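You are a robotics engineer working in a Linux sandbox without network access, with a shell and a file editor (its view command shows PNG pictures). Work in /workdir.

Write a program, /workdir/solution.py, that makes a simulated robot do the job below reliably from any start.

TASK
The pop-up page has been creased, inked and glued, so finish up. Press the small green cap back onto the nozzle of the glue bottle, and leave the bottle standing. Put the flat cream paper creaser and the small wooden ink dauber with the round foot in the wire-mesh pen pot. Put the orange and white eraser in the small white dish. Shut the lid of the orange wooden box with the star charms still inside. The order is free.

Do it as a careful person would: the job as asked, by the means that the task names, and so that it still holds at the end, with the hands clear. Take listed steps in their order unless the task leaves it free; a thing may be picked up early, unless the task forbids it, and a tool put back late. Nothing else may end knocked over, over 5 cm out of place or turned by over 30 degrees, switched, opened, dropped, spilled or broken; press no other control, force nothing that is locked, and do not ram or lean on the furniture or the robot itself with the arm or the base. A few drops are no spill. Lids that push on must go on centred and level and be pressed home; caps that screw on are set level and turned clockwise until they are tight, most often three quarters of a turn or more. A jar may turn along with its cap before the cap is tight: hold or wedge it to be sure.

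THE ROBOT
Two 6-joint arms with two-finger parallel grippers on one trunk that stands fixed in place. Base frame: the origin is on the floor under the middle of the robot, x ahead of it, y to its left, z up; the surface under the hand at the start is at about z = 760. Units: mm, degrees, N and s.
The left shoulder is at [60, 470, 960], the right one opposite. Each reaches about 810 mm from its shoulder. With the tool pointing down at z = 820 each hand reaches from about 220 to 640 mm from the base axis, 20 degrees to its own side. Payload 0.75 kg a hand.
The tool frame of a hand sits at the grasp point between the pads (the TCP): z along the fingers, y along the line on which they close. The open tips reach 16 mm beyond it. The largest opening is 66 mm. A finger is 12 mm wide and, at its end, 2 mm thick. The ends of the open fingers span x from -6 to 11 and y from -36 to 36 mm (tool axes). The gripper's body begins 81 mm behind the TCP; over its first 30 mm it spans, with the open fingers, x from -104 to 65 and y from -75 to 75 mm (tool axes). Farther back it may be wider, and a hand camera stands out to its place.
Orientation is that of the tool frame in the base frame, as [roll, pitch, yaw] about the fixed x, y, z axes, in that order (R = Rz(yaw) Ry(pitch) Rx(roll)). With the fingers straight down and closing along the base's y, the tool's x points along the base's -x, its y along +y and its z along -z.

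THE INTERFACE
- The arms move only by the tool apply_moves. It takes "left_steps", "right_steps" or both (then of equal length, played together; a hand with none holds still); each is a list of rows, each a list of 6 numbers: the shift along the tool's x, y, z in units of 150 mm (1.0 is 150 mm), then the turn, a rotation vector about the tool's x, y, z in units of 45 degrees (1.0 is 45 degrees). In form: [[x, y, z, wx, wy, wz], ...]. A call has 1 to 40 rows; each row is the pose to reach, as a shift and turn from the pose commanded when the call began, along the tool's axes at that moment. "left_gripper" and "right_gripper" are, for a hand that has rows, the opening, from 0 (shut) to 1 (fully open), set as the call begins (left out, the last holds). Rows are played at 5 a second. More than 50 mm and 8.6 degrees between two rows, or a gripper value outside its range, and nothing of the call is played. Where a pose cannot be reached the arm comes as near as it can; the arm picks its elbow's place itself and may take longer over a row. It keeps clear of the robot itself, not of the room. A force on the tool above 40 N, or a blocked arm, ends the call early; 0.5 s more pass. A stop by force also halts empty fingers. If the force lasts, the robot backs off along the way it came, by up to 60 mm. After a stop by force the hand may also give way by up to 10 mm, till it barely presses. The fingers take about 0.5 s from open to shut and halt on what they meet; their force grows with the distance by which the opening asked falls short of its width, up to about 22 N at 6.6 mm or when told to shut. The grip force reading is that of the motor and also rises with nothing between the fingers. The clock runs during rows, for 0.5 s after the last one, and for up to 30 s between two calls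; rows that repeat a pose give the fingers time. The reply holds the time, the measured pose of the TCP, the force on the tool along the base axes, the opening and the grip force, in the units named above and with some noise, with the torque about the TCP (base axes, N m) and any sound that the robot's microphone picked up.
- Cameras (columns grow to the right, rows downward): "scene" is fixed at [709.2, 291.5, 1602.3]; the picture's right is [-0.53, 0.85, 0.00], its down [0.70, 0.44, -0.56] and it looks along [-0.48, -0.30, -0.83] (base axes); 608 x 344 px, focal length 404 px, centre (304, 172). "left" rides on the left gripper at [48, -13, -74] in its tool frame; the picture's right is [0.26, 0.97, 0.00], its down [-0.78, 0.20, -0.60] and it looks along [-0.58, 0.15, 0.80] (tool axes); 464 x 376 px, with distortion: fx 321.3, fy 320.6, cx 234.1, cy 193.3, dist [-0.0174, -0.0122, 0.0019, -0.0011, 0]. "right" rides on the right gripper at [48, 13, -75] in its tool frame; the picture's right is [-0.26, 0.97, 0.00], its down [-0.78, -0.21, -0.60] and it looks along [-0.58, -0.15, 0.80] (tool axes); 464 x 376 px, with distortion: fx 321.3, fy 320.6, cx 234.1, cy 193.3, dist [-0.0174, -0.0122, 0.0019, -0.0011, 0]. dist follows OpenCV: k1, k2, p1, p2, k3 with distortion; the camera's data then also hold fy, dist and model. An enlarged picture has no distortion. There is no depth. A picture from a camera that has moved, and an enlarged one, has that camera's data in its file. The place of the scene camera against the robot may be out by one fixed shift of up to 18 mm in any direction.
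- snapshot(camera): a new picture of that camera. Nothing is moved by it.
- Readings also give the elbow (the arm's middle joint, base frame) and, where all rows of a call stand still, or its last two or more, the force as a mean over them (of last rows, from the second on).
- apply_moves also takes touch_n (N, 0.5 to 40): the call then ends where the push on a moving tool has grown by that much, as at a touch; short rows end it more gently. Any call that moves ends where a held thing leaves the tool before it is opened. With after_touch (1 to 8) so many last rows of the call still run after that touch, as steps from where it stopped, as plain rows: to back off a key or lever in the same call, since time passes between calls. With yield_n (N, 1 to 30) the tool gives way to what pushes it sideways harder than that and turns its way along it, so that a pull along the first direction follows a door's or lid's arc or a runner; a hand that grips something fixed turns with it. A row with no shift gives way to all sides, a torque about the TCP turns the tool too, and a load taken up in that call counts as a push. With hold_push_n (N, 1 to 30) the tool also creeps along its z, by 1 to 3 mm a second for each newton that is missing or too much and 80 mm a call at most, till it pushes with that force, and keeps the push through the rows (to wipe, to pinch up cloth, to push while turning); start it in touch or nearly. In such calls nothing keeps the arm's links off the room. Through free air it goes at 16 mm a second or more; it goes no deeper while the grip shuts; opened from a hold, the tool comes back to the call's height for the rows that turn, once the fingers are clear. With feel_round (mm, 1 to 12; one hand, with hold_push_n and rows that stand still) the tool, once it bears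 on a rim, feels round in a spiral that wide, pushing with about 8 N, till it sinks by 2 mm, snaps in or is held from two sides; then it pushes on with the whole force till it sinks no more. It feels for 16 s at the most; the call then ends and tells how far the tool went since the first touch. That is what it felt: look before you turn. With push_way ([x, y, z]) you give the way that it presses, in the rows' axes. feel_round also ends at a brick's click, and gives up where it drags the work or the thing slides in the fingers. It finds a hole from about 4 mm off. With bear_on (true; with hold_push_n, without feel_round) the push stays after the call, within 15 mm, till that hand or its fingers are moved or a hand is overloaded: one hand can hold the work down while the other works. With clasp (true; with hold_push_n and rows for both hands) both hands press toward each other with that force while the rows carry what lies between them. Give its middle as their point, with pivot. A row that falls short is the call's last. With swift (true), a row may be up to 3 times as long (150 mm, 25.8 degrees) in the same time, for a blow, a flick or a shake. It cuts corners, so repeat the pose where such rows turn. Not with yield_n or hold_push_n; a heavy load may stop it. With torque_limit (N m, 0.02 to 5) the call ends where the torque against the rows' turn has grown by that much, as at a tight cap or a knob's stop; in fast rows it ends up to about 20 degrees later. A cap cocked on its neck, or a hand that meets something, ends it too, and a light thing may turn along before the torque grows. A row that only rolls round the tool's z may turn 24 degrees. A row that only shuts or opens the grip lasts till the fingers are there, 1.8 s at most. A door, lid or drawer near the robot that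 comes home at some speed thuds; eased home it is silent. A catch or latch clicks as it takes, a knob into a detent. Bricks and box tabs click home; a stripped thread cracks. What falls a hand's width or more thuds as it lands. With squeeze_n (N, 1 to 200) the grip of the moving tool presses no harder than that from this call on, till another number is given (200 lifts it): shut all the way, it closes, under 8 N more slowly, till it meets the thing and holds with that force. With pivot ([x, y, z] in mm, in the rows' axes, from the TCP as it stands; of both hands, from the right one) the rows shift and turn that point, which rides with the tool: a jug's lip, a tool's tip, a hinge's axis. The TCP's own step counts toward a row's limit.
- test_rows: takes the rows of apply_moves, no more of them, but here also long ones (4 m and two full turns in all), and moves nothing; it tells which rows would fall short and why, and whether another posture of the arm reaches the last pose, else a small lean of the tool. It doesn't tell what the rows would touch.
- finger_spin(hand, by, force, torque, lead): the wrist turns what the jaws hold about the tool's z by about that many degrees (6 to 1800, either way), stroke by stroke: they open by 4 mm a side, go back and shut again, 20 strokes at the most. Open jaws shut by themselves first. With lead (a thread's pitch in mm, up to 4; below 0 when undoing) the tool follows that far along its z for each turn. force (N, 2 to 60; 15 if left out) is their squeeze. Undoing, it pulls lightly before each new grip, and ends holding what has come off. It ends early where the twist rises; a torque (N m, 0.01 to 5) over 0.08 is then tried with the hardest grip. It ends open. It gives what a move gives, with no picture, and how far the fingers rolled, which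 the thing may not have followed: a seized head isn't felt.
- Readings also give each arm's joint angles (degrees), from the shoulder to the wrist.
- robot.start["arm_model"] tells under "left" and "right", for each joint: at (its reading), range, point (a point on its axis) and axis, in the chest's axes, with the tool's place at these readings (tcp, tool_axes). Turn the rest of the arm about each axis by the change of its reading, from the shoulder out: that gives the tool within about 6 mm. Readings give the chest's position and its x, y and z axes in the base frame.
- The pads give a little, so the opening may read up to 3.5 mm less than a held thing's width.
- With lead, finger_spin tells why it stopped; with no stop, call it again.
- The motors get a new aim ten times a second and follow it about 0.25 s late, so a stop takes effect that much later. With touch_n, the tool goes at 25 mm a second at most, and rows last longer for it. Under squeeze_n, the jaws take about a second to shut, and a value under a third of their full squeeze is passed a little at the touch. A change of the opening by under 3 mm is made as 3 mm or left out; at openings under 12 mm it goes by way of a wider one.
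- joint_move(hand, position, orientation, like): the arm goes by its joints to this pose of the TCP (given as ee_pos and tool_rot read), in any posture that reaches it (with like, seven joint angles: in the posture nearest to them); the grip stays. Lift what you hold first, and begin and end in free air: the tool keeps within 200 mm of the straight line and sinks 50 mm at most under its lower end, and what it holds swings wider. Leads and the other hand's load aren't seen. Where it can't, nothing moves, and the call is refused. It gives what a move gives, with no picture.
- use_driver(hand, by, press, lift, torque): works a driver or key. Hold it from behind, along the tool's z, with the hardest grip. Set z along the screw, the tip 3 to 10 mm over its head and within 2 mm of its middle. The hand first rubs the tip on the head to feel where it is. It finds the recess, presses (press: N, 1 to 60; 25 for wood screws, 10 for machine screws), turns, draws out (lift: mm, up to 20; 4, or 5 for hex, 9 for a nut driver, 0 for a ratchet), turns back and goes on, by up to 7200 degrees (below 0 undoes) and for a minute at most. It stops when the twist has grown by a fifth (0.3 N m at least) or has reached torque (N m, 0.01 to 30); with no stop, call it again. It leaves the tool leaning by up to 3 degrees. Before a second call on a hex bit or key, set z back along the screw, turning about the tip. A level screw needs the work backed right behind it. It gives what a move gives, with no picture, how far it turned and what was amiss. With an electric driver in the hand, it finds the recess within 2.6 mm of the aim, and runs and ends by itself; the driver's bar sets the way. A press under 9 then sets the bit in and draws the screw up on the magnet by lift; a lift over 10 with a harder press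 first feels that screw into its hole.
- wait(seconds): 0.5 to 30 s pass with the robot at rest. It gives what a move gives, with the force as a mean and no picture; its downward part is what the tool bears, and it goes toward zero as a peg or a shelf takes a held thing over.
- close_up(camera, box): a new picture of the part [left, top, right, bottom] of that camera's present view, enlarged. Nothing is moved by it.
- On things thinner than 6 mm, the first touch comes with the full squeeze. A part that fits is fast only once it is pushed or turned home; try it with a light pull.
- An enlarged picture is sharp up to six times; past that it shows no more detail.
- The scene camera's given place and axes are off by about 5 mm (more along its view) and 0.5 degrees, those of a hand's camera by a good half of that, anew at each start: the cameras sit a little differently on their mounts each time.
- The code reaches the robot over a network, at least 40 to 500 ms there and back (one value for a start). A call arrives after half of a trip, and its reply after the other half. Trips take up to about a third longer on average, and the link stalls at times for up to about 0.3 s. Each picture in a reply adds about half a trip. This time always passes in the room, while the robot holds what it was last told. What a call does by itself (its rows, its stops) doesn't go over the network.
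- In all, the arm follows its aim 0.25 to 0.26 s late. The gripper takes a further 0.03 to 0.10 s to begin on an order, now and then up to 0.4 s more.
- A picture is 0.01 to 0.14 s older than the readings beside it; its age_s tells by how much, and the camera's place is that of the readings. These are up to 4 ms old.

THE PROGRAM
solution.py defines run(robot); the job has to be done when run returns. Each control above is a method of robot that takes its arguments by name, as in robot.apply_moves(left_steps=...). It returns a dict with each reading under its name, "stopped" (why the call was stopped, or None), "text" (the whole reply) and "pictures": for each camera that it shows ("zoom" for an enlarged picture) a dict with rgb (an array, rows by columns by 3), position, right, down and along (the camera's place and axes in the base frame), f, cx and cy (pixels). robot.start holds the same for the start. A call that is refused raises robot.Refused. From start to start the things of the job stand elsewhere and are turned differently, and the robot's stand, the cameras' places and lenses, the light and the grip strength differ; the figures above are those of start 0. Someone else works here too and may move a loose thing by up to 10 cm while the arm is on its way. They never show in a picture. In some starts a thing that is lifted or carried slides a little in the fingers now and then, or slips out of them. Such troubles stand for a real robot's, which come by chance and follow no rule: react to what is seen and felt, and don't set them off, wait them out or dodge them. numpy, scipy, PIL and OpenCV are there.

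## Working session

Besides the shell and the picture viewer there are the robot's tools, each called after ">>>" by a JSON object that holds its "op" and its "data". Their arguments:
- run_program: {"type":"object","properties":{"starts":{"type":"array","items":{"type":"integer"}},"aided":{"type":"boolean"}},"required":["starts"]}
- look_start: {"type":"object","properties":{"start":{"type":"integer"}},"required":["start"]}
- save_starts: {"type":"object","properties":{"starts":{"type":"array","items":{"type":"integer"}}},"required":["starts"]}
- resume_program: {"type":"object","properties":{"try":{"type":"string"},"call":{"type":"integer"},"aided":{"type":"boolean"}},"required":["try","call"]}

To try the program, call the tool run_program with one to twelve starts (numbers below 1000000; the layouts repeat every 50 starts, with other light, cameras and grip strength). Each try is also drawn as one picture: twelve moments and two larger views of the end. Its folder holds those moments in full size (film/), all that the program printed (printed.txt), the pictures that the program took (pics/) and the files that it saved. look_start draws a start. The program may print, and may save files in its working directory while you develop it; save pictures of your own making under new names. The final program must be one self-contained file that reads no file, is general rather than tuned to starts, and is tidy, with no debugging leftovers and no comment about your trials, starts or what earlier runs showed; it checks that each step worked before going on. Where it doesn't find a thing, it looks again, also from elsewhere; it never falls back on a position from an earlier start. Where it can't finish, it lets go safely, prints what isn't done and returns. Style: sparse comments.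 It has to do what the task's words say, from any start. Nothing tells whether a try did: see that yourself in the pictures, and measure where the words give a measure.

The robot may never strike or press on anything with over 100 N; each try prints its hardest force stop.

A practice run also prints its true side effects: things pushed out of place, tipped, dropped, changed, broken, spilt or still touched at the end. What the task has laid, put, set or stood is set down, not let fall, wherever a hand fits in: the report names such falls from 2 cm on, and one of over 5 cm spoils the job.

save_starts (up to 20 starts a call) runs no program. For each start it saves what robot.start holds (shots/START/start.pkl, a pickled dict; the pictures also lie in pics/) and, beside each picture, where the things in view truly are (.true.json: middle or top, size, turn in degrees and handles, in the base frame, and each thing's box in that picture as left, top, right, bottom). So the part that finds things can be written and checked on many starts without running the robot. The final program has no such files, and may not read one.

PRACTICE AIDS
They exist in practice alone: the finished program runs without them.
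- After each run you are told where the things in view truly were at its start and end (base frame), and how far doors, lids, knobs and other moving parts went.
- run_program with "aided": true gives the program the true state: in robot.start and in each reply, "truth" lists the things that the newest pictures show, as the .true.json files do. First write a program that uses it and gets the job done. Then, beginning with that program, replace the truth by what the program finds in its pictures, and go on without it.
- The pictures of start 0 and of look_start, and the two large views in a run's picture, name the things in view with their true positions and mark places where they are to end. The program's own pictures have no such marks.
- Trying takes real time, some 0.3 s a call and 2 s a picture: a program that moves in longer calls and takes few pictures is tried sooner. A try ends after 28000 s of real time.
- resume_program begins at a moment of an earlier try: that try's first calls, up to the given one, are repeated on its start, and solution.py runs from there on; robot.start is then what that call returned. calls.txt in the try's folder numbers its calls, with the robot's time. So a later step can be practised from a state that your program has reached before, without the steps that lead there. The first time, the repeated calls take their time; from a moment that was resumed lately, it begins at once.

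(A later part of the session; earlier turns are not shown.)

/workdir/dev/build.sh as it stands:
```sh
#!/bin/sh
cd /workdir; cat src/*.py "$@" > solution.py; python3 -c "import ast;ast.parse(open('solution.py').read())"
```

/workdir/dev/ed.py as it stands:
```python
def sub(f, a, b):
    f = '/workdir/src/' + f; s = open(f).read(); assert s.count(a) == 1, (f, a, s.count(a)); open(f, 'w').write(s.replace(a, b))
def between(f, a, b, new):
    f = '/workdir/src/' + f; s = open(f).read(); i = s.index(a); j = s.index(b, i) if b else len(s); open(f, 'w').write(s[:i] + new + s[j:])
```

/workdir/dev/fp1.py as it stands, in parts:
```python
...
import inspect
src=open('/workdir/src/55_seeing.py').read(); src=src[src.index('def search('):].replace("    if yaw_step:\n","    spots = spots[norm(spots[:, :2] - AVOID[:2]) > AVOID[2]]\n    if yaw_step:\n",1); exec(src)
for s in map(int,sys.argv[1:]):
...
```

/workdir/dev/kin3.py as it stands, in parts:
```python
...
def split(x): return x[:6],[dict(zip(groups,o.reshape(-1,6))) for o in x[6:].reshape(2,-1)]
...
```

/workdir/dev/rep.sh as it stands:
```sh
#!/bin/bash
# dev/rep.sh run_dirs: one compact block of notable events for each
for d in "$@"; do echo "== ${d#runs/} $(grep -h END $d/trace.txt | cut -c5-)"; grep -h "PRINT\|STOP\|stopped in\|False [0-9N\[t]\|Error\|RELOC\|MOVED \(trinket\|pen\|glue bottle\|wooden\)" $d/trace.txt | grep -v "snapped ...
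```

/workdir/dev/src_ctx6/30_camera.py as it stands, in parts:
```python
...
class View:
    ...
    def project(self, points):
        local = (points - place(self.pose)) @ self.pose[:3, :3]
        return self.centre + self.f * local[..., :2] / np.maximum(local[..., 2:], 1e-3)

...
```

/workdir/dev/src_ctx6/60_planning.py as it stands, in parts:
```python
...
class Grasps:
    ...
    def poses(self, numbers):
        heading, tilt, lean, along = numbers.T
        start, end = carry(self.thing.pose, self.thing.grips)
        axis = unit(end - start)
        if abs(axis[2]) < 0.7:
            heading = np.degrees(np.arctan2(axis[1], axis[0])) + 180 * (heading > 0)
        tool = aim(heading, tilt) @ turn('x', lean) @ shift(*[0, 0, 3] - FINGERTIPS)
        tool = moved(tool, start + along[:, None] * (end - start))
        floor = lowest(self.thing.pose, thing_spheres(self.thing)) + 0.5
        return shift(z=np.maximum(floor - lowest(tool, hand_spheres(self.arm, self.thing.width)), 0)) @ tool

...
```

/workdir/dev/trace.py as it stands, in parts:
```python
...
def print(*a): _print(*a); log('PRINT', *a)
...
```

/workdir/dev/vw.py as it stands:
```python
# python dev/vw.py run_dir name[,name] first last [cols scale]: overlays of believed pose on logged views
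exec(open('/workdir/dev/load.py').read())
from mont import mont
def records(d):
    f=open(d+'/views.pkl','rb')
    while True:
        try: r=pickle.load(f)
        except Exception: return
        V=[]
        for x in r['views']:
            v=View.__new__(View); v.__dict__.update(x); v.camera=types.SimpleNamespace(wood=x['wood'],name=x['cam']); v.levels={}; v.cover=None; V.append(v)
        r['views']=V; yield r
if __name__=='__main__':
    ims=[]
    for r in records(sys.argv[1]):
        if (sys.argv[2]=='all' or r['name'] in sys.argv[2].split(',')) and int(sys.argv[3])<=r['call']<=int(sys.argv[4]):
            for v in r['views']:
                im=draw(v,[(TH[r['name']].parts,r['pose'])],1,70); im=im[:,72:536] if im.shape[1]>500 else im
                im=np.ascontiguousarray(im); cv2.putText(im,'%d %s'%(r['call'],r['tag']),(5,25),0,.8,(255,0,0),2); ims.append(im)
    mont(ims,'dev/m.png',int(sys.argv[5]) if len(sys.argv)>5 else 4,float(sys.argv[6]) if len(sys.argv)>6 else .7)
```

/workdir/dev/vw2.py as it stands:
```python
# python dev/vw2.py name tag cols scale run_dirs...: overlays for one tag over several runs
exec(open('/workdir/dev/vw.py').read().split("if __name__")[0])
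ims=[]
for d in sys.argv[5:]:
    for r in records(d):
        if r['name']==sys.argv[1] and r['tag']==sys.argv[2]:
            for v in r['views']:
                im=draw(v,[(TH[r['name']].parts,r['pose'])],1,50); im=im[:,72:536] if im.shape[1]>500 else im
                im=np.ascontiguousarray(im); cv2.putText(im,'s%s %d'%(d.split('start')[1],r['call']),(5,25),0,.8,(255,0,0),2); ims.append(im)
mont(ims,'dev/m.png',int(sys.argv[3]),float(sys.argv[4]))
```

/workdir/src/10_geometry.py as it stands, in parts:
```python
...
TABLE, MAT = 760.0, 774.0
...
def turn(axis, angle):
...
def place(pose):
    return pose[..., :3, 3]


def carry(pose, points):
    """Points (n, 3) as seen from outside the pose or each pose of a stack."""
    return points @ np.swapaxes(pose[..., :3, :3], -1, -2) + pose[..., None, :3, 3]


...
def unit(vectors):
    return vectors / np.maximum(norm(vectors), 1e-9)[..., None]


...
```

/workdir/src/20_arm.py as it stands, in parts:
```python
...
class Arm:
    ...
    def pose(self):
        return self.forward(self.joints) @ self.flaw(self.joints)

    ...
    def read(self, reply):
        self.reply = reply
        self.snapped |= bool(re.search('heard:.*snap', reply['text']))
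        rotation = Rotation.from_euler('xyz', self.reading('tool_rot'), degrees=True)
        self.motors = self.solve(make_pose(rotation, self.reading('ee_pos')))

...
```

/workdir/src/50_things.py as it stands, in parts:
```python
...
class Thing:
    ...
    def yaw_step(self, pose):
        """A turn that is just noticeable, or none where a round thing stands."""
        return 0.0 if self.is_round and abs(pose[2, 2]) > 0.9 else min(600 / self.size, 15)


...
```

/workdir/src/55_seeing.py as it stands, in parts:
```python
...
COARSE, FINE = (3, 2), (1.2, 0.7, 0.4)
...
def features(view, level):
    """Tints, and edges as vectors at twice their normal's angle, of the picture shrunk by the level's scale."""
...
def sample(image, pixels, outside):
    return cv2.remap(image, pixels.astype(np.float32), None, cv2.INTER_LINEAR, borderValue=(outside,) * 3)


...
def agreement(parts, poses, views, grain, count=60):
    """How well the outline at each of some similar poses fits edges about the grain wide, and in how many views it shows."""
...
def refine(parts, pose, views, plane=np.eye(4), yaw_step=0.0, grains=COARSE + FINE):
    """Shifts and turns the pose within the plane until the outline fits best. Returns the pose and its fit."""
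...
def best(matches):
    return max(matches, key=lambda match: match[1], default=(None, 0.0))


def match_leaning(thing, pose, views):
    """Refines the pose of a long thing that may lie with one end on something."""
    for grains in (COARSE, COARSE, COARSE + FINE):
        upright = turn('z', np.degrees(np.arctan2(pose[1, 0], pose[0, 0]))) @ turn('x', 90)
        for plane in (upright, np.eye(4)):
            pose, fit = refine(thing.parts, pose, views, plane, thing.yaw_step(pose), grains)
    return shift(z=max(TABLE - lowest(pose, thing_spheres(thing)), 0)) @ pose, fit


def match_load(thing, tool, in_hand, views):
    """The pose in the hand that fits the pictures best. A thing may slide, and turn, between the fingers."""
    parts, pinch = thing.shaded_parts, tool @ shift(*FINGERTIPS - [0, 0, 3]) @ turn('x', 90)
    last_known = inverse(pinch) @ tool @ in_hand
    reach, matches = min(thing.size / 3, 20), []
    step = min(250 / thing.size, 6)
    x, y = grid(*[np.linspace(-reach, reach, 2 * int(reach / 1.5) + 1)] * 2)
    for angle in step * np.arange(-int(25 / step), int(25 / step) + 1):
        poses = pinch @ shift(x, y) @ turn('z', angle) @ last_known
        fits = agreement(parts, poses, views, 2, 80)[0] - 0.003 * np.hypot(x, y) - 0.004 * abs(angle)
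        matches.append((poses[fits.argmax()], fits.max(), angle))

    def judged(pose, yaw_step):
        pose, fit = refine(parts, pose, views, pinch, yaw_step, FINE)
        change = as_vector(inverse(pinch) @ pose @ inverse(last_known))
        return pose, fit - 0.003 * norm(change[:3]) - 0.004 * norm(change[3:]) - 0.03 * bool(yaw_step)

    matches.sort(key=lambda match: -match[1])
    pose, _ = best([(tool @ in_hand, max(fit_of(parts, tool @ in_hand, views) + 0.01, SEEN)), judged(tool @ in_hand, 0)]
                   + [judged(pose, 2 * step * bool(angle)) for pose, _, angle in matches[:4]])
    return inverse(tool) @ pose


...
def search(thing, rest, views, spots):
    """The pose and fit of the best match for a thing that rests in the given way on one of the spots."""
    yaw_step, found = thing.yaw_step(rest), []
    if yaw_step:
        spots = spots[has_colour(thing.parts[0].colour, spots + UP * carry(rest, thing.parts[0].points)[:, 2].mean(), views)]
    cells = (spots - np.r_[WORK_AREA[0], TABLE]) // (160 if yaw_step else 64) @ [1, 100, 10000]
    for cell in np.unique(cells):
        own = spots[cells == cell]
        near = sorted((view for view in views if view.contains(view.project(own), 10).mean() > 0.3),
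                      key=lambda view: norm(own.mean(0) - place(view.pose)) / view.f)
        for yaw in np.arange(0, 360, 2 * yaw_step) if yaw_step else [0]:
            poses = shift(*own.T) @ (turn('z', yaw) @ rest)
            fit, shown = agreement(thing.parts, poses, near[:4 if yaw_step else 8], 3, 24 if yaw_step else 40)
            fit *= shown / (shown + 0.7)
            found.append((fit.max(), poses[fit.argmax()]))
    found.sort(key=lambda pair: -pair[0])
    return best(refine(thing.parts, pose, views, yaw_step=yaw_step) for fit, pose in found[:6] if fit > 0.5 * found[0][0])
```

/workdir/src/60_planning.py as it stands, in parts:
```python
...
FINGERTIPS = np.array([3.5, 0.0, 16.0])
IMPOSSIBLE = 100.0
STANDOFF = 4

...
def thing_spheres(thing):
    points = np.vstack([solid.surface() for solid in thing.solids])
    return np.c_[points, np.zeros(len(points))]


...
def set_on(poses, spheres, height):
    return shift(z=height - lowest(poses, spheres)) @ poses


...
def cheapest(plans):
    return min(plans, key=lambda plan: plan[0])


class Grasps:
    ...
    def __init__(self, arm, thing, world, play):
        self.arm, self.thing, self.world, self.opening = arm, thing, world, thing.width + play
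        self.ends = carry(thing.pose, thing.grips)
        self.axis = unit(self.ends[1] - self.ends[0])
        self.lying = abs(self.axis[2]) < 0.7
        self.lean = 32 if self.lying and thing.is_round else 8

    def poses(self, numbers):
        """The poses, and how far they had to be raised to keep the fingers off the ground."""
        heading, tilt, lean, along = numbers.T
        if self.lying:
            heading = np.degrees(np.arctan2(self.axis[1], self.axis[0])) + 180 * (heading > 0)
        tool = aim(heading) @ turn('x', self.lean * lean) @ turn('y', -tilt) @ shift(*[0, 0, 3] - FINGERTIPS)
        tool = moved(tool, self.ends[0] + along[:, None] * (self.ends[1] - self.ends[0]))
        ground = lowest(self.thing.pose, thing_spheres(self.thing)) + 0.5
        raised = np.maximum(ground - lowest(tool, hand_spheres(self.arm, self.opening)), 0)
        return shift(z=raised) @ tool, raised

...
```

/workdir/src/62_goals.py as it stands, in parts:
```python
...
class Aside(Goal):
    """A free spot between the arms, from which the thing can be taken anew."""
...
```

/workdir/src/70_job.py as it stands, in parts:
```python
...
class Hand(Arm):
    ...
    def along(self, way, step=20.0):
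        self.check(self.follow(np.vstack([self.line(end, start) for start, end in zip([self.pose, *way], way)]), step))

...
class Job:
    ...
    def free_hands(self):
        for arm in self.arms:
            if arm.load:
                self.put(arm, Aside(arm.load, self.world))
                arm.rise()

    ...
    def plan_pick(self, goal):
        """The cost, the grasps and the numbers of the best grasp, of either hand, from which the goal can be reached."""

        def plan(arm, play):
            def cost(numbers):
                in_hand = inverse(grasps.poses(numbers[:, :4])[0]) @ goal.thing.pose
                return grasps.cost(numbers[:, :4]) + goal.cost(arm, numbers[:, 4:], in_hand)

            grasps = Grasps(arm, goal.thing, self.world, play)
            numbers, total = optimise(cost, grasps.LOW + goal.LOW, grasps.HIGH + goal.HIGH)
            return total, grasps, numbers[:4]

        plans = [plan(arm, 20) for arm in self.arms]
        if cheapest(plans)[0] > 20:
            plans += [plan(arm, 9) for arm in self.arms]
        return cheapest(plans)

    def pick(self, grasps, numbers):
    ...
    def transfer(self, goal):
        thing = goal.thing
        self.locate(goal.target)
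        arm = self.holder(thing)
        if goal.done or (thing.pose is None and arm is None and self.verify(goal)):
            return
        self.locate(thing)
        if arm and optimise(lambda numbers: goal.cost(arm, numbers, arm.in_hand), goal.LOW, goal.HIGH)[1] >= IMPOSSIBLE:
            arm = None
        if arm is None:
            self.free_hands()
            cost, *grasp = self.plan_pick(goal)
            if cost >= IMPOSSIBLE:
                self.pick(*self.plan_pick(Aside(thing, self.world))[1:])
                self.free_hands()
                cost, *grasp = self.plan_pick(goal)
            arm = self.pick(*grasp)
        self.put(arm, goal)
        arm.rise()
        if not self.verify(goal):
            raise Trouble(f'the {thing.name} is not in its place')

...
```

```bash
cd /workdir && python3 - <<'E'
exec(open('dev/ed.py').read())
between('55_seeing.py', "def match_leaning(", "def match_load(", '''def match_leaning(thing, pose, views):
    """The best match near the pose for a long thing that lies with one end on something."""
    poses = set_on(pose @ turn('y', [-15, -11, -8, -6, -4, 4, 6, 8, 11, 15]), thing_spheres(thing), TABLE)
    return best(refine(thing.parts, pose, views, yaw_step=thing.yaw_step(pose), grains=2 * COARSE + FINE) for pose in poses)


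''')
between('55_seeing.py', "    found.sort(key=lambda pair: -pair[0])", None, '''    found.sort(key=lambda pair: -pair[0])
    poses = [pose for fit, pose in found[:60] if fit > 0.35 * found[0][0]]
    poses.sort(key=lambda pose: -agreement(thing.parts, pose[None], views, 3)[0][0])
    return best(refine(thing.parts, pose, views, yaw_step=yaw_step) for pose in poses[:5] + [pose for _, pose in found[:2]])


''')
sub('70_job.py', """            cost, *grasp = self.plan_pick(goal)
            if cost >= IMPOSSIBLE:
                self.pick(*self.plan_pick(Aside(thing, self.world))[1:])
                self.free_hands()
                cost, *grasp = self.plan_pick(goal)
            arm = self.pick(*grasp)
""", """            cost, *grasp = self.plan_pick(goal)
            if cost > AWKWARD:
                detour, *first_grasp = self.plan_pick(Aside(thing, self.world))
                if detour < cost - AWKWARD / 2:
                    self.pick(*first_grasp)
                    self.free_hands()
                    cost, *grasp = self.plan_pick(goal)
            arm = self.pick(*grasp)
""")
sub('70_job.py', "if cheapest(plans)[0] > 20:", "if cheapest(plans)[0] > AWKWARD:")
sub('60_planning.py', "IMPOSSIBLE = 100.0\n", "AWKWARD, IMPOSSIBLE = 25.0, 100.0\n")
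E
export OMP_NUM_THREADS=1 OPENBLAS_NUM_THREADS=1; (python3 dev/lost.py runs/024_start{27,0,29,5}/lost_dauber.pkl  > /tmp/a.txt 2>&1 &) ; python3 dev/lost.py runs/024_start{27,5}/lost_creaser.pkl runs/024_start0/lost_eraser.pkl runs/024_start3/lost_cap.pkl > /tmp/b.txt 2>&1; sleep 45; cat /tmp/a.txt /tmp/b.txt
```

```text
27/dauber True [ 519.  -106.8  788.4] t95 0.33 true [522.0, -100.0, 787.0] t95 | false 0.15 [458.  67. 777.] 13s aside cost 373 o20 [-114.2   -1.3   29.9    0.6]
0/dauber True [398.1 212.6 774.4] t95 0.44 true [389.0, 215.0, 774.0] t96 | false 0.15 [482. 551. 760.] 12s aside cost 6 o20 [-66.4 -32.3   0.1   0.9]
29/dauber True [363.5 408.3 774.4] t95 0.37 true [369.0, 408.0, 774.0] t96 | false 0.15 [ 221. -122.  777.] 11s cost 39 o9 [10.2 56.4 13.9  0.9]
5/dauber False None t0 0.37 true [194.0, 21.0, 60.0] t96 | false 0.17 [ 566. -504.  791.] 11s
27/creaser True [443.  117.6 770.4] t6 0.71 true [442.0, 123.0, 770.0] t6 | false 0.16 [504. -11. 774.] 14s cost 6 o20 [-24.4  -8.5   0.    0.5]
5/creaser True [267.8 159.4 763.5] t0 0.78 true [270.0, 156.0, 763.0] t180 | false 0.15 [498.  83. 774.] 13s cost 5 o20 [-35.   -7.    1.2   0.5]
0/eraser True [273.1 -39.4 766. ] t0 0.52 true [266.0, -37.0, 766.0] t0 | false 0.26 [ 415. -166.  771.] 8s cost 4 o20 [164.8   5.6  -0.1   1. ]
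3/cap True [415.3 -44.6 765.5] t96 0.61 true [421.0, -50.0, 766.0] t96 | false 0.09 [ 599. -162.  781.] 4s cost 20 o20 [154.6  -6.2   9.9   0. ]
```

```bash
cd /workdir && dev/build.sh dev/trace.py
```

```text
(no output)
```

>>> {"op": "run_program", "data": {"starts": [53,55,56,57,58,59,60,61], "aided": true}}

```text
start 53: the program ran to its end; ended at 476 s after 266 calls; force stops 0; side effects: none; picture: runs/025_start53/film.png
truly, at the start (base frame, mm): eraser middle [325.0, -208.0, 766.0], turned -87.0 degrees; trinket dish middle [296.0, -10.0, 773.0], turned -8.0 degrees; glue bottle middle [421.0, -92.0, 845.0], turned 106.0 degrees; ink dauber middle [460.0, 303.0, 795.0], turned -68.0 degrees; pen pot middle [432.0, 69.0, 809.0], turned 109.0 degrees; trinket box lid middle [480.0, -230.0, 821.0], turned to 110.0 degrees (shut 0.0, open 110.0); bone folder middle [324.0, 316.0, 763.0], turned -134.0 degrees; wooden trinket box middle [430.0, -230.0, 774.0], turned -90.0 degrees; star charm middle [422.0, -202.0, 765.0], turned -81.0 degrees; star charm middle [439.0, -231.0, 765.0], turned -61.0 degrees; star charm middle [423.0, -260.0, 765.0], turned -41.0 degrees; kelp sticker middle [543.0, -154.0, 774.0], its own corners [[529.0, -125.0, 774.0], [529.0, -182.0, 774.0], [557.0, -182.0, 774.0], [557.0, -125.0, 774.0]], 100% lying open; glue cap middle [450.0, -30.0, 771.0], turned -90.0 degrees; fair winds sticker middle [576.0, -154.0, 774.0], its own corners [[564.0, -125.0, 774.0], [564.0, -182.0, 774.0], [588.0, -182.0, 774.0], [588.0, -125.0, 774.0]], 100% lying open; seahorse chipboard shape middle [560.0, 99.0, 775.0], turned -90.0 degrees; sailing boat chipboard shape middle [548.0, 33.0, 775.0], turned -90.0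 degrees
truly, at the end (base frame, mm): eraser middle [296.0, -10.0, 771.0], turned 87.0 degrees; trinket dish middle [296.0, -10.0, 773.0], turned -8.0 degrees; glue bottle middle [421.0, -92.0, 845.0], turned 106.0 degrees; ink dauber middle [445.0, 81.0, 799.0], turned 148.0 degrees; pen pot middle [433.0, 69.0, 809.0], turned 109.0 degrees; trinket box lid middle [430.0, -230.0, 791.0], turned to -0.0 degrees (shut 0.0, open 110.0); bone folder middle [439.0, 68.0, 828.0], turned 19.0 degrees; wooden trinket box middle [430.0, -230.0, 774.0], turned -90.0 degrees
truly, parts that move: trinket box lid turns from 0 (shut) to 110 (open) degrees: 110 at the start, -0 to 110 on the way, -0 at the end; journal cover turns from 0 (shut) to 190 (open) degrees: -0 at the start, -0 to -0 on the way, -0 at the end; first journal insert turns from 0 (shut) to 180 (open) degrees: -0 at the start, -0 to -0 on the way, -0 at the end; second journal insert turns from 0 (shut) to 175 (open) degrees: -0 at the start, -0 to -0 on the way, -0 at the end; third journal insert turns from 0 (shut) to 160 (open) degrees: -0 at the start, -0 to -0 on the way, -0 at the end; stapler arm turns from 0 (shut) to 7 (open) degrees: -0 at the start, -0 to -0 on the way, -0 at the end
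All done.

start 55: the program ran to its end; ended at 549 s after 269 calls; force stops 0; side effects: none; picture: runs/025_start55/film.png
truly, at the start (base frame, mm): eraser middle [443.0, -75.0, 766.0], turned 173.0 degrees; trinket dish middle [302.0, 5.0, 773.0], turned 108.0 degrees; glue bottle middle [473.0, -137.0, 845.0], turned 159.0 degrees; ink dauber middle [323.0, 154.0, 795.0], turned -17.0 degrees; pen pot middle [436.0, 127.0, 809.0], turned 6.0 degrees; trinket box lid middle [480.0, -230.0, 821.0], turned to 110.0 degrees (shut 0.0, open 110.0); bone folder middle [287.0, 252.0, 763.0], turned 12.0 degrees; star charm middle [422.0, -202.0, 765.0], turned -81.0 degrees; wooden trinket box middle [430.0, -230.0, 774.0], turned -90.0 degrees; star charm middle [439.0, -231.0, 765.0], turned -61.0 degrees; star charm middle [423.0, -260.0, 765.0], turned -41.0 degrees; glue cap middle [450.0, -30.0, 771.0], turned -90.0 degrees; kelp sticker middle [543.0, -154.0, 774.0], its own corners [[529.0, -125.0, 774.0], [529.0, -182.0, 774.0], [557.0, -182.0, 774.0], [557.0, -125.0, 774.0]], 100% lying open; starfish sticker middle [571.0, -92.0, 774.0], its own corners [[551.0, -66.0, 774.0], [551.0, -118.0, 774.0], [601.0, -118.0, 774.0], [601.0, -66.0, 774.0]], 100% lying open; fair winds sticker middle [576.0, -154.0, 774.0], its own corners [[564.0, -125.0, 774.0], [564.0, -182.0, 774.0], [588.0, -182.0, 774.0], [588.0, -125.0, 774.0]], 100% lying open; sailing boat chipboard shape middle [548.0, 33.0, 775.0], turned -90.0 degrees
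truly, at the end (base frame, mm): eraser middle [302.0, 5.0, 771.0], turned 179.0 degrees; trinket dish middle [302.0, 5.0, 773.0], turned 108.0 degrees; glue bottle middle [473.0, -137.0, 845.0], turned 160.0 degrees; ink dauber middle [449.0, 145.0, 800.0], turned -130.0 degrees; pen pot middle [435.0, 128.0, 809.0], turned 6.0 degrees; trinket box lid middle [430.0, -230.0, 791.0], turned to -0.0 degrees (shut 0.0, open 110.0); bone folder middle [440.0, 134.0, 827.0], turned 45.0 degrees; wooden trinket box middle [430.0, -230.0, 774.0], turned -90.0 degrees; glue cap middle [473.0, -137.0, 922.0], turned -177.0 degrees
truly, parts that move: trinket box lid turns from 0 (shut) to 110 (open) degrees: 110 at the start, -0 to 110 on the way, -0 at the end; journal cover turns from 0 (shut) to 190 (open) degrees: -0 at the start, -0 to -0 on the way, -0 at the end; first journal insert turns from 0 (shut) to 180 (open) degrees: -0 at the start, -0 to -0 on the way, -0 at the end; second journal insert turns from 0 (shut) to 175 (open) degrees: -0 at the start, -0 to -0 on the way, -0 at the end; third journal insert turns from 0 (shut) to 160 (open) degrees: -0 at the start, -0 to -0 on the way, -0 at the end; stapler arm turns from 0 (shut) to 7 (open) degrees: -0 at the start, -0 to -0 on the way, -0 at the end
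All done.

start 56: the program ran to its end; ended at 568 s after 323 calls; force stops 0; side effects: none; picture: runs/025_start56/film.png
truly, at the start (base frame, mm): eraser middle [330.0, -155.0, 766.0], turned -148.0 degrees; trinket dish middle [359.0, 30.0, 773.0], turned 179.0 degrees; glue bottle middle [492.0, -126.0, 845.0], turned -161.0 degrees; ink dauber middle [374.0, 175.0, 795.0], turned 86.0 degrees; pen pot middle [488.0, 48.0, 809.0], turned -98.0 degrees; trinket box lid middle [530.0, -230.0, 821.0], turned to 110.0 degrees (shut 0.0, open 110.0); bone folder middle [295.0, 224.0, 763.0], turned 83.0 degrees; wooden trinket box middle [480.0, -230.0, 774.0], turned -90.0 degrees; star charm middle [472.0, -202.0, 765.0], turned -81.0 degrees; star charm middle [473.0, -260.0, 765.0], turned -41.0 degrees; star charm middle [489.0, -231.0, 765.0], turned -61.0 degrees; glue cap middle [500.0, -30.0, 771.0], turned -90.0 degrees; kelp sticker middle [593.0, -154.0, 774.0], its own corners [[579.0, -125.0, 774.0], [579.0, -182.0, 774.0], [607.0, -182.0, 774.0], [607.0, -125.0, 774.0]], 100% lying open; sailing boat chipboard shape middle [598.0, 33.0, 775.0], turned -90.0 degrees; seahorse chipboard shape middle [610.0, 99.0, 775.0], turned -90.0 degrees; fair winds sticker middle [626.0, -154.0, 774.0], its own corners [[614.0, -125.0, 774.0], [614.0, -182.0, 774.0], [638.0, -182.0, 774.0], [638.0, -125.0, 774.0]], 100% lying open
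truly, at the end (base frame, mm): eraser middle [359.0, 30.0, 771.0], turned -121.0 degrees; trinket dish middle [359.0, 30.0, 773.0], turned 179.0 degrees; glue bottle middle [492.0, -126.0, 845.0], turned -160.0 degrees; ink dauber middle [507.0, 38.0, 800.0], turned -50.0 degrees; pen pot middle [488.0, 49.0, 809.0], turned -97.0 degrees; trinket box lid middle [479.0, -231.0, 791.0], turned to -0.0 degrees (shut 0.0, open 110.0); bone folder middle [494.0, 43.0, 827.0], turned -30.0 degrees
truly, parts that move: trinket box lid turns from 0 (shut) to 110 (open) degrees: 110 at the start, -0 to 110 on the way, -0 at the end; journal cover turns from 0 (shut) to 190 (open) degrees: -0 at the start, -0 to -0 on the way, -0 at the end; first journal insert turns from 0 (shut) to 180 (open) degrees: -0 at the start, -0 to -0 on the way, -0 at the end; second journal insert turns from 0 (shut) to 175 (open) degrees: -0 at the start, -0 to -0 on the way, -0 at the end; third journal insert turns from 0 (shut) to 160 (open) degrees: -0 at the start, -0 to -0 on the way, -0 at the end; stapler arm turns from 0 (shut) to 7 (open) degrees: -0 at the start, -0 to -0 on the way, -0 at the end
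Trying again: the fingers missed the eraser.
All done.

start 57: the program ran to its end; ended at 435 s after 264 calls; force stops 0; side effects: none; picture: runs/025_start57/film.png
truly, at the start (base frame, mm): eraser middle [398.0, -253.0, 766.0], turned -131.0 degrees; trinket dish middle [326.0, -31.0, 773.0], turned 13.0 degrees; glue bottle middle [507.0, -87.0, 845.0], turned 86.0 degrees; ink dauber middle [472.0, 236.0, 795.0], turned 19.0 degrees; pen pot middle [505.0, 80.0, 809.0], turned -90.0 degrees; trinket box lid middle [530.0, -230.0, 821.0], turned to 110.0 degrees (shut 0.0, open 110.0); bone folder middle [318.0, 207.0, 763.0], turned -121.0 degrees; wooden trinket box middle [480.0, -230.0, 774.0], turned -90.0 degrees; star charm middle [473.0, -260.0, 765.0], turned -41.0 degrees; star charm middle [472.0, -202.0, 765.0], turned -81.0 degrees; star charm middle [489.0, -231.0, 765.0], turned -61.0 degrees; glue cap middle [500.0, -30.0, 771.0], turned -90.0 degrees; kelp sticker middle [593.0, -154.0, 774.0], its own corners [[579.0, -125.0, 774.0], [579.0, -182.0, 774.0], [607.0, -182.0, 774.0], [607.0, -125.0, 774.0]], 100% lying open; fair winds sticker middle [626.0, -154.0, 774.0], its own corners [[614.0, -125.0, 774.0], [614.0, -182.0, 774.0], [638.0, -182.0, 774.0], [638.0, -125.0, 774.0]], 100% lying open; starfish sticker middle [621.0, -92.0, 774.0], its own corners [[601.0, -66.0, 774.0], [601.0, -118.0, 774.0], [651.0, -118.0, 774.0], [651.0, -66.0, 774.0]], 100% lying open; herring sticker middle [670.0, -155.0, 774.0], its own corners [[646.0, -127.0, 774.0], [646.0, -183.0, 774.0], [694.0, -183.0, 774.0], [694.0, -127.0, 774.0]], 100% lying open
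truly, at the end (base frame, mm): eraser middle [325.0, -31.0, 771.0], turned -61.0 degrees; trinket dish middle [326.0, -31.0, 773.0], turned 13.0 degrees; glue bottle middle [508.0, -87.0, 845.0], turned 85.0 degrees; ink dauber middle [516.0, 74.0, 799.0], turned 164.0 degrees; pen pot middle [504.0, 80.0, 809.0], turned -89.0 degrees; trinket box lid middle [479.0, -230.0, 791.0], turned to -0.0 degrees (shut 0.0, open 110.0); bone folder middle [508.0, 93.0, 827.0], turned 20.0 degrees
truly, parts that move: trinket box lid turns from 0 (shut) to 110 (open) degrees: 110 at the start, -0 to 110 on the way, -0 at the end; journal cover turns from 0 (shut) to 190 (open) degrees: -0 at the start, -0 to -0 on the way, -0 at the end; first journal insert turns from 0 (shut) to 180 (open) degrees: -0 at the start, -0 to -0 on the way, -0 at the end; second journal insert turns from 0 (shut) to 175 (open) degrees: -0 at the start, -0 to -0 on the way, -0 at the end; third journal insert turns from 0 (shut) to 160 (open) degrees: -0 at the start, -0 to -0 on the way, -0 at the end; stapler arm turns from 0 (shut) to 7 (open) degrees: -0 at the start, -0 to -0 on the way, -0 at the end
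All done.

start 58: the program ran to its end; ended at 467 s after 266 calls; force stops 0; side effects: none; picture: runs/025_start58/film.png
truly, at the start (base frame, mm): eraser middle [351.0, -230.0, 766.0], turned -131.0 degrees; trinket dish middle [277.0, -118.0, 773.0], turned 177.0 degrees; glue bottle middle [395.0, -119.0, 845.0], turned 29.0 degrees; ink dauber middle [391.0, 194.0, 795.0], turned 92.0 degrees; pen pot middle [431.0, -17.0, 809.0], turned -177.0 degrees; trinket box lid middle [480.0, -280.0, 821.0], turned to 110.0 degrees (shut 0.0, open 110.0); bone folder middle [309.0, 51.0, 763.0], turned 178.0 degrees; glue cap middle [450.0, -80.0, 771.0], turned -90.0 degrees; wooden trinket box middle [430.0, -280.0, 774.0], turned -90.0 degrees; star charm middle [422.0, -252.0, 765.0], turned -81.0 degrees; star charm middle [423.0, -310.0, 765.0], turned -41.0 degrees; star charm middle [438.0, -281.0, 765.0], turned -61.0 degrees; sailing boat chipboard shape middle [548.0, -17.0, 775.0], turned -90.0 degrees; kelp chipboard shape middle [550.0, -61.0, 775.0], turned -90.0 degrees; seahorse chipboard shape middle [560.0, 49.0, 775.0], turned -90.0 degrees; lighthouse chipboard shape middle [562.0, 20.0, 775.0], turned -90.0 degrees
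truly, at the end (base frame, mm): eraser middle [277.0, -119.0, 771.0], turned -9.0 degrees; trinket dish middle [277.0, -118.0, 773.0], turned 177.0 degrees; glue bottle middle [395.0, -119.0, 845.0], turned 29.0 degrees; ink dauber middle [442.0, -31.0, 800.0], turned -3.0 degrees; pen pot middle [429.0, -16.0, 809.0], turned -177.0 degrees; trinket box lid middle [429.0, -280.0, 791.0], turned to -0.0 degrees (shut 0.0, open 110.0); bone folder middle [435.0, -19.0, 827.0], turned -31.0 degrees; wooden trinket box middle [430.0, -280.0, 774.0], turned -90.0 degrees; glue cap middle [395.0, -119.0, 922.0], turned -85.0 degrees
truly, parts that move: trinket box lid turns from 0 (shut) to 110 (open) degrees: 110 at the start, -0 to 110 on the way, -0 at the end; journal cover turns from 0 (shut) to 190 (open) degrees: -0 at the start, -0 to -0 on the way, -0 at the end; first journal insert turns from 0 (shut) to 180 (open) degrees: -0 at the start, -0 to -0 on the way, -0 at the end; second journal insert turns from 0 (shut) to 175 (open) degrees: -0 at the start, -0 to -0 on the way, -0 at the end; third journal insert turns from 0 (shut) to 160 (open) degrees: -0 at the start, -0 to -0 on the way, -0 at the end
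All done.

start 59: the program ran to its end; ended at 514 s after 272 calls; force stops 0; side effects: none; picture: runs/025_start59/film.png
truly, at the start (base frame, mm): eraser middle [413.0, -114.0, 766.0], turned 91.0 degrees; trinket dish middle [291.0, -107.0, 773.0], turned -143.0 degrees; glue bottle middle [467.0, -140.0, 845.0], turned 73.0 degrees; ink dauber middle [460.0, 325.0, 795.0], turned -102.0 degrees; pen pot middle [436.0, 56.0, 809.0], turned 105.0 degrees; trinket box lid middle [480.0, -230.0, 821.0], turned to 110.0 degrees (shut 0.0, open 110.0); bone folder middle [331.0, 176.0, 763.0], turned -117.0 degrees; wooden trinket box middle [430.0, -230.0, 774.0], turned -90.0 degrees; star charm middle [423.0, -260.0, 765.0], turned -41.0 degrees; star charm middle [422.0, -202.0, 765.0], turned -81.0 degrees; star charm middle [439.0, -231.0, 765.0], turned -61.0 degrees; kelp sticker middle [543.0, -154.0, 774.0], its own corners [[529.0, -125.0, 774.0], [529.0, -182.0, 774.0], [557.0, -182.0, 774.0], [557.0, -125.0, 774.0]], 100% lying open; glue cap middle [450.0, -30.0, 771.0], turned -90.0 degrees; fair winds sticker middle [576.0, -154.0, 774.0], its own corners [[564.0, -125.0, 774.0], [564.0, -182.0, 774.0], [588.0, -182.0, 774.0], [588.0, -125.0, 774.0]], 100% lying open; starfish sticker middle [571.0, -92.0, 774.0], its own corners [[551.0, -66.0, 774.0], [551.0, -118.0, 774.0], [601.0, -118.0, 774.0], [601.0, -66.0, 774.0]], 100% lying open; herring sticker middle [620.0, -155.0, 774.0], its own corners [[596.0, -127.0, 774.0], [596.0, -182.0, 774.0], [644.0, -182.0, 774.0], [644.0, -127.0, 774.0]], 100% lying open
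truly, at the end (base frame, mm): eraser middle [291.0, -107.0, 771.0], turned 167.0 degrees; trinket dish middle [291.0, -107.0, 773.0], turned -142.0 degrees; glue bottle middle [467.0, -140.0, 845.0], turned 73.0 degrees; ink dauber middle [455.0, 44.0, 800.0], turned 133.0 degrees; pen pot middle [436.0, 54.0, 809.0], turned 105.0 degrees; trinket box lid middle [429.0, -230.0, 791.0], turned to -0.0 degrees (shut 0.0, open 110.0); bone folder middle [442.0, 48.0, 827.0], turned -27.0 degrees; glue cap middle [467.0, -140.0, 922.0], turned -158.0 degrees; wooden trinket box middle [430.0, -230.0, 774.0], turned -90.0 degrees
truly, parts that move: trinket box lid turns from 0 (shut) to 110 (open) degrees: 110 at the start, -0 to 110 on the way, -0 at the end; journal cover turns from 0 (shut) to 190 (open) degrees: -0 at the start, -0 to -0 on the way, -0 at the end; first journal insert turns from 0 (shut) to 180 (open) degrees: -0 at the start, -0 to -0 on the way, -0 at the end; second journal insert turns from 0 (shut) to 175 (open) degrees: -0 at the start, -0 to -0 on the way, -0 at the end; third journal insert turns from 0 (shut) to 160 (open) degrees: -0 at the start, -0 to -0 on the way, -0 at the end; stapler arm turns from 0 (shut) to 7 (open) degrees: -0 at the start, -0 to -0 on the way, -0 at the end
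All done.

start 60: the program ran to its end; ended at 555 s after 269 calls; force stops 0; side effects: none; picture: runs/025_start60/film.png
truly, at the start (base frame, mm): eraser middle [305.0, -92.0, 766.0], turned -38.0 degrees; trinket dish middle [293.0, 6.0, 773.0], turned 91.0 degrees; glue bottle middle [445.0, 18.0, 845.0], turned -160.0 degrees; ink dauber middle [474.0, 258.0, 795.0], turned -35.0 degrees; pen pot middle [434.0, 113.0, 809.0], turned -74.0 degrees; trinket box lid middle [480.0, -230.0, 821.0], turned to 110.0 degrees (shut 0.0, open 110.0); bone folder middle [278.0, 244.0, 763.0], turned -123.0 degrees; star charm middle [422.0, -202.0, 765.0], turned -81.0 degrees; wooden trinket box middle [430.0, -230.0, 774.0], turned -90.0 degrees; star charm middle [439.0, -231.0, 765.0], turned -61.0 degrees; star charm middle [423.0, -260.0, 765.0], turned -41.0 degrees; glue cap middle [450.0, -30.0, 771.0], turned -90.0 degrees; sailing boat chipboard shape middle [548.0, 33.0, 775.0], turned -90.0 degrees; seahorse chipboard shape middle [560.0, 99.0, 775.0], turned -90.0 degrees; kelp sticker middle [543.0, -154.0, 774.0], its own corners [[529.0, -125.0, 774.0], [529.0, -182.0, 774.0], [557.0, -182.0, 774.0], [557.0, -125.0, 774.0]], 100% lying open; lighthouse chipboard shape middle [562.0, 70.0, 775.0], turned -90.0 degrees
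truly, at the end (base frame, mm): eraser middle [293.0, 6.0, 771.0], turned 10.0 degrees; trinket dish middle [293.0, 6.0, 773.0], turned 91.0 degrees; glue bottle middle [445.0, 18.0, 845.0], turned -160.0 degrees; ink dauber middle [449.0, 131.0, 800.0], turned -28.0 degrees; pen pot middle [434.0, 114.0, 809.0], turned -73.0 degrees; trinket box lid middle [430.0, -230.0, 791.0], turned to -0.0 degrees (shut 0.0, open 110.0); bone folder middle [442.0, 117.0, 826.0], turned 34.0 degrees; wooden trinket box middle [430.0, -230.0, 774.0], turned -90.0 degrees
truly, parts that move: trinket box lid turns from 0 (shut) to 110 (open) degrees: 110 at the start, -0 to 110 on the way, -0 at the end; journal cover turns from 0 (shut) to 190 (open) degrees: -0 at the start, -0 to -0 on the way, -0 at the end; first journal insert turns from 0 (shut) to 180 (open) degrees: -0 at the start, -0 to -0 on the way, -0 at the end; second journal insert turns from 0 (shut) to 175 (open) degrees: -0 at the start, -0 to -0 on the way, -0 at the end; third journal insert turns from 0 (shut) to 160 (open) degrees: -0 at the start, -0 to -0 on the way, -0 at the end; stapler arm turns from 0 (shut) to 7 (open) degrees: -0 at the start, -0 to -0 on the way, -0 at the end
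All done.

start 61: the program ran to its end; ended at 508 s after 279 calls; force stops 0; side effects: none; picture: runs/025_start61/film.png
truly, at the start (base frame, mm): eraser middle [376.0, -82.0, 766.0], turned -66.0 degrees; trinket dish middle [334.0, 33.0, 773.0], turned 151.0 degrees; glue bottle middle [487.0, -139.0, 845.0], turned -21.0 degrees; ink dauber middle [484.0, 260.0, 795.0], turned 159.0 degrees; pen pot middle [482.0, 66.0, 809.0], turned -5.0 degrees; trinket box lid middle [530.0, -230.0, 821.0], turned to 110.0 degrees (shut 0.0, open 110.0); bone folder middle [341.0, 217.0, 763.0], turned -103.0 degrees; star charm middle [472.0, -202.0, 765.0], turned -81.0 degrees; wooden trinket box middle [480.0, -230.0, 774.0], turned -90.0 degrees; star charm middle [489.0, -231.0, 765.0], turned -61.0 degrees; star charm middle [473.0, -260.0, 765.0], turned -41.0 degrees; glue cap middle [500.0, -30.0, 771.0], turned -90.0 degrees; kelp sticker middle [593.0, -154.0, 774.0], its own corners [[579.0, -125.0, 774.0], [579.0, -182.0, 774.0], [607.0, -182.0, 774.0], [607.0, -125.0, 774.0]], 100% lying open; fair winds sticker middle [626.0, -154.0, 774.0], its own corners [[614.0, -125.0, 774.0], [614.0, -182.0, 774.0], [638.0, -182.0, 774.0], [638.0, -125.0, 774.0]], 100% lying open; starfish sticker middle [621.0, -92.0, 774.0], its own corners [[601.0, -66.0, 774.0], [601.0, -118.0, 774.0], [651.0, -118.0, 774.0], [651.0, -66.0, 774.0]], 100% lying open; kelp chipboard shape middle [600.0, -11.0, 775.0], turned -90.0 degrees
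truly, at the end (base frame, mm): eraser middle [334.0, 33.0, 771.0], turned 51.0 degrees; trinket dish middle [334.0, 33.0, 773.0], turned 151.0 degrees; glue bottle middle [487.0, -139.0, 845.0], turned -21.0 degrees; ink dauber middle [494.0, 56.0, 799.0], turned -66.0 degrees; pen pot middle [482.0, 66.0, 809.0], turned -5.0 degrees; trinket box lid middle [479.0, -230.0, 791.0], turned to -0.0 degrees (shut 0.0, open 110.0); bone folder middle [488.0, 69.0, 828.0], turned -11.0 degrees; glue cap middle [487.0, -139.0, 922.0], turned -134.0 degrees
truly, parts that move: trinket box lid turns from 0 (shut) to 110 (open) degrees: 110 at the start, -0 to 110 on the way, -0 at the end; journal cover turns from 0 (shut) to 190 (open) degrees: -0 at the start, -0 to -0 on the way, -0 at the end; first journal insert turns from 0 (shut) to 180 (open) degrees: -0 at the start, -0 to -0 on the way, -0 at the end; second journal insert turns from 0 (shut) to 175 (open) degrees: -0 at the start, -0 to -0 on the way, -0 at the end; third journal insert turns from 0 (shut) to 160 (open) degrees: -0 at the start, -0 to -0 on the way, -0 at the end; stapler arm turns from 0 (shut) to 7 (open) degrees: -0 at the start, -0 to -0 on the way, -0 at the end
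Trying again: the eraser is not in its place.
All done.
```

```bash
cd /workdir; W=130 dev/rep.sh runs/025* | grep -v "^==" ; sed -n '/plan eraser/,/missed/p' runs/025_start56/trace.txt | head -12 | cut -c1-160; echo; sed -n '/put t/,/reached eraser True/p' runs/025_start61/trace.txt | head -14 | cut -c1-160; grep -h "press" runs/025*/trace.txt | grep "True" | sed 's/.*snapped/snapped/' | tr '\n' ';'
```

```text
PRINT Trying again: the fingers missed the eraser.
reached eraser False true [367.0, -230.0, 766.0] y-147.0 t0 @120 | true [359.0, 30.0, 773.0] y179.0 t0 @120
reached eraser False true [334.0, 33.0, 771.0] y51.0 t3 @139 | true [334.0, 33.0, 773.0] y151.0 t0 @139
PRINT Trying again: the eraser is not in its place.
plan eraser InDish 4.2 right [52.3  7.9 -0.   1. ]
#99 grip 42 t211 right tip [ 234.  -470.2 1064.9] F [9.5 2.2 6.3] w 42.0
   include 47 [-0.1 -0.   0.1]
   track eraser True [-0.2  0.5  0. ] fit 0.53/0.51 call 103 [ 334.9 -156.3  766. ] y-148 t0 true [330.0, -155.0, 766.0] y-148.0 t0 @103
   MOVED eraser [330.0, -155.0, 766.0] @103 [357.0, -209.0, 766.0] t0 @104
   MOVED eraser [357.0, -209.0, 766.0] @104 [367.0, -230.0, 766.0] t0 @105
   include 42 [ 0.1 -0.7 -0. ]
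   track eraser True [ 37.4 -74.1   0. ] fit 0.41/0.51 call 107 [ 372.3 -230.4  766. ] y-146 t0 true [367.0, -230.0, 766.0] y-147.0 t0 @107
   track eraser True [-0.7 -0.9  0. ] fit 0.43/0.51 call 109 [ 371.6 -231.3  766. ] y-147 t0 true [367.0, -230.0, 766.0] y-147.0 t0 @109
   approach [52.3  7.9 -0.   1. ] cost 0.1 q [ 50. -52. 100.  -4.  35.  22.] tilt 8
#113 grip 0 t227 right tip [ 334.7 -157.1  762.5] F [-4.5 -4.3  5.2] w 0.0
#114 grip 42 t229 right tip [ 334.4 -156.6  762.5] F [-4.8 -3.8  0.6] w 42.0

#133 put t263 right tip [330.7  25.2 806.4] F [-0.6 -0.9 -8.4] w 32.9
   at [337.9  32.  772.1] y50 t0
#135 grip 66 t268 right tip [323.5  14.5 957.7] F [-1.8 -1.1 -7.7] w 65.9
   track dish True [1.2 0.4 0. ] fit 0.69/0.70 call 139 [338.9  33.  772.5] y0 t0 true [334.0, 33.0, 773.0] y151.0 t0 @139
   area orange 28
reached eraser False true [334.0, 33.0, 771.0] y51.0 t3 @139 | true [334.0, 33.0, 773.0] y151.0 t0 @139
PRINT Trying again: the eraser is not in its place.
#140 grip 66 t280 left tip [ 240.8  471.7 1068.7] F [ 0.2 -0.1 -0.5] w 66.0
   track dish True [-0.2 -0.1  0. ] fit 0.68/0.70 call 144 [338.7  32.8 772.5] y0 t0 true [334.0, 33.0, 773.0] y151.0 t0 @144
   area orange 628
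reached eraser True true [334.0, 33.0, 771.0] y51.0 t3 @144 | true [334.0, 33.0, 773.0] y151.0 t0 @144
#184 put t346 right tip [ 490.8 -140.   950.2] F [ 1.8  0.9 -7.6] w 23.1
   at [ 494.2 -140.   921.6] y-42 t2
#186 grip 66 t348 right tip [ 491.3 -140.3  964.1] F [ 2.5  2.3 -5.6] w 65.7
snapped True z 911.0;snapped True z 911.6;snapped True z 911.9;snapped True z 912.3;snapped True z 911.8;snapped True z 912.3;snapped True z 911.8;snapped True z 911.5;
```

```bash
cd /workdir && python3 - <<'E'
exec(open('dev/ed.py').read())
sub('60_planning.py', """        self.ends = carry(thing.pose, thing.grips)
        self.axis = unit(self.ends[1] - self.ends[0])
        self.lying = abs(self.axis[2]) < 0.7
""", """        self.lying = abs(unit(thing.pose[:3, :3] @ np.subtract(*thing.grips))[2]) < 0.7
""")
sub('60_planning.py', """        if self.lying:
            heading = np.degrees(np.arctan2(self.axis[1], self.axis[0])) + 180 * (heading > 0)
""", """        start, end = carry(self.thing.pose, self.thing.grips)
        if self.lying:
            heading = np.degrees(np.arctan2(end[1] - start[1], end[0] - start[0])) + 180 * (heading > 0)
""")
sub('60_planning.py', "self.ends[0] + along[:, None] * (self.ends[1] - self.ends[0]))", "start + along[:, None] * (end - start))")
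E
export OMP_NUM_THREADS=1; python3 dev/vw2.py eraser check 4 0.55 runs/025_start61; python3 - <<'E'
exec(open('/workdir/dev/vw.py').read().split("if __name__")[0])
np.set_printoptions(precision=2)
for r in records('runs/025_start61'):
    if r['name']=='eraser' and r['tag']=='check':
        p=place(r['pose'])+[0,0,12]+turn('z',51)[:3,0]*-10
        for v in r['views']: print(r['call'],v.cam, sample(features(v,2)[0],v.project(p[None])[None]/2,-5)[0], v.rgb[tuple(v.project(p).astype(int)[::-1])], v.wood)
E
```

```text
139 right [[ 0.07 -0.07 -0.  ]] [222 179 164] [0.13 0.14 5.28]
139 scene [[ 0.39  0.38 -0.57]] [136  54   6] [0.15 0.19 5.35]
144 left [[ 0.22  0.08 -0.26]] [251 175 132] [0.14 0.15 5.36]
144 scene [[ 0.4   0.37 -0.6 ]] [197 119  79] [0.15 0.19 5.35]
```

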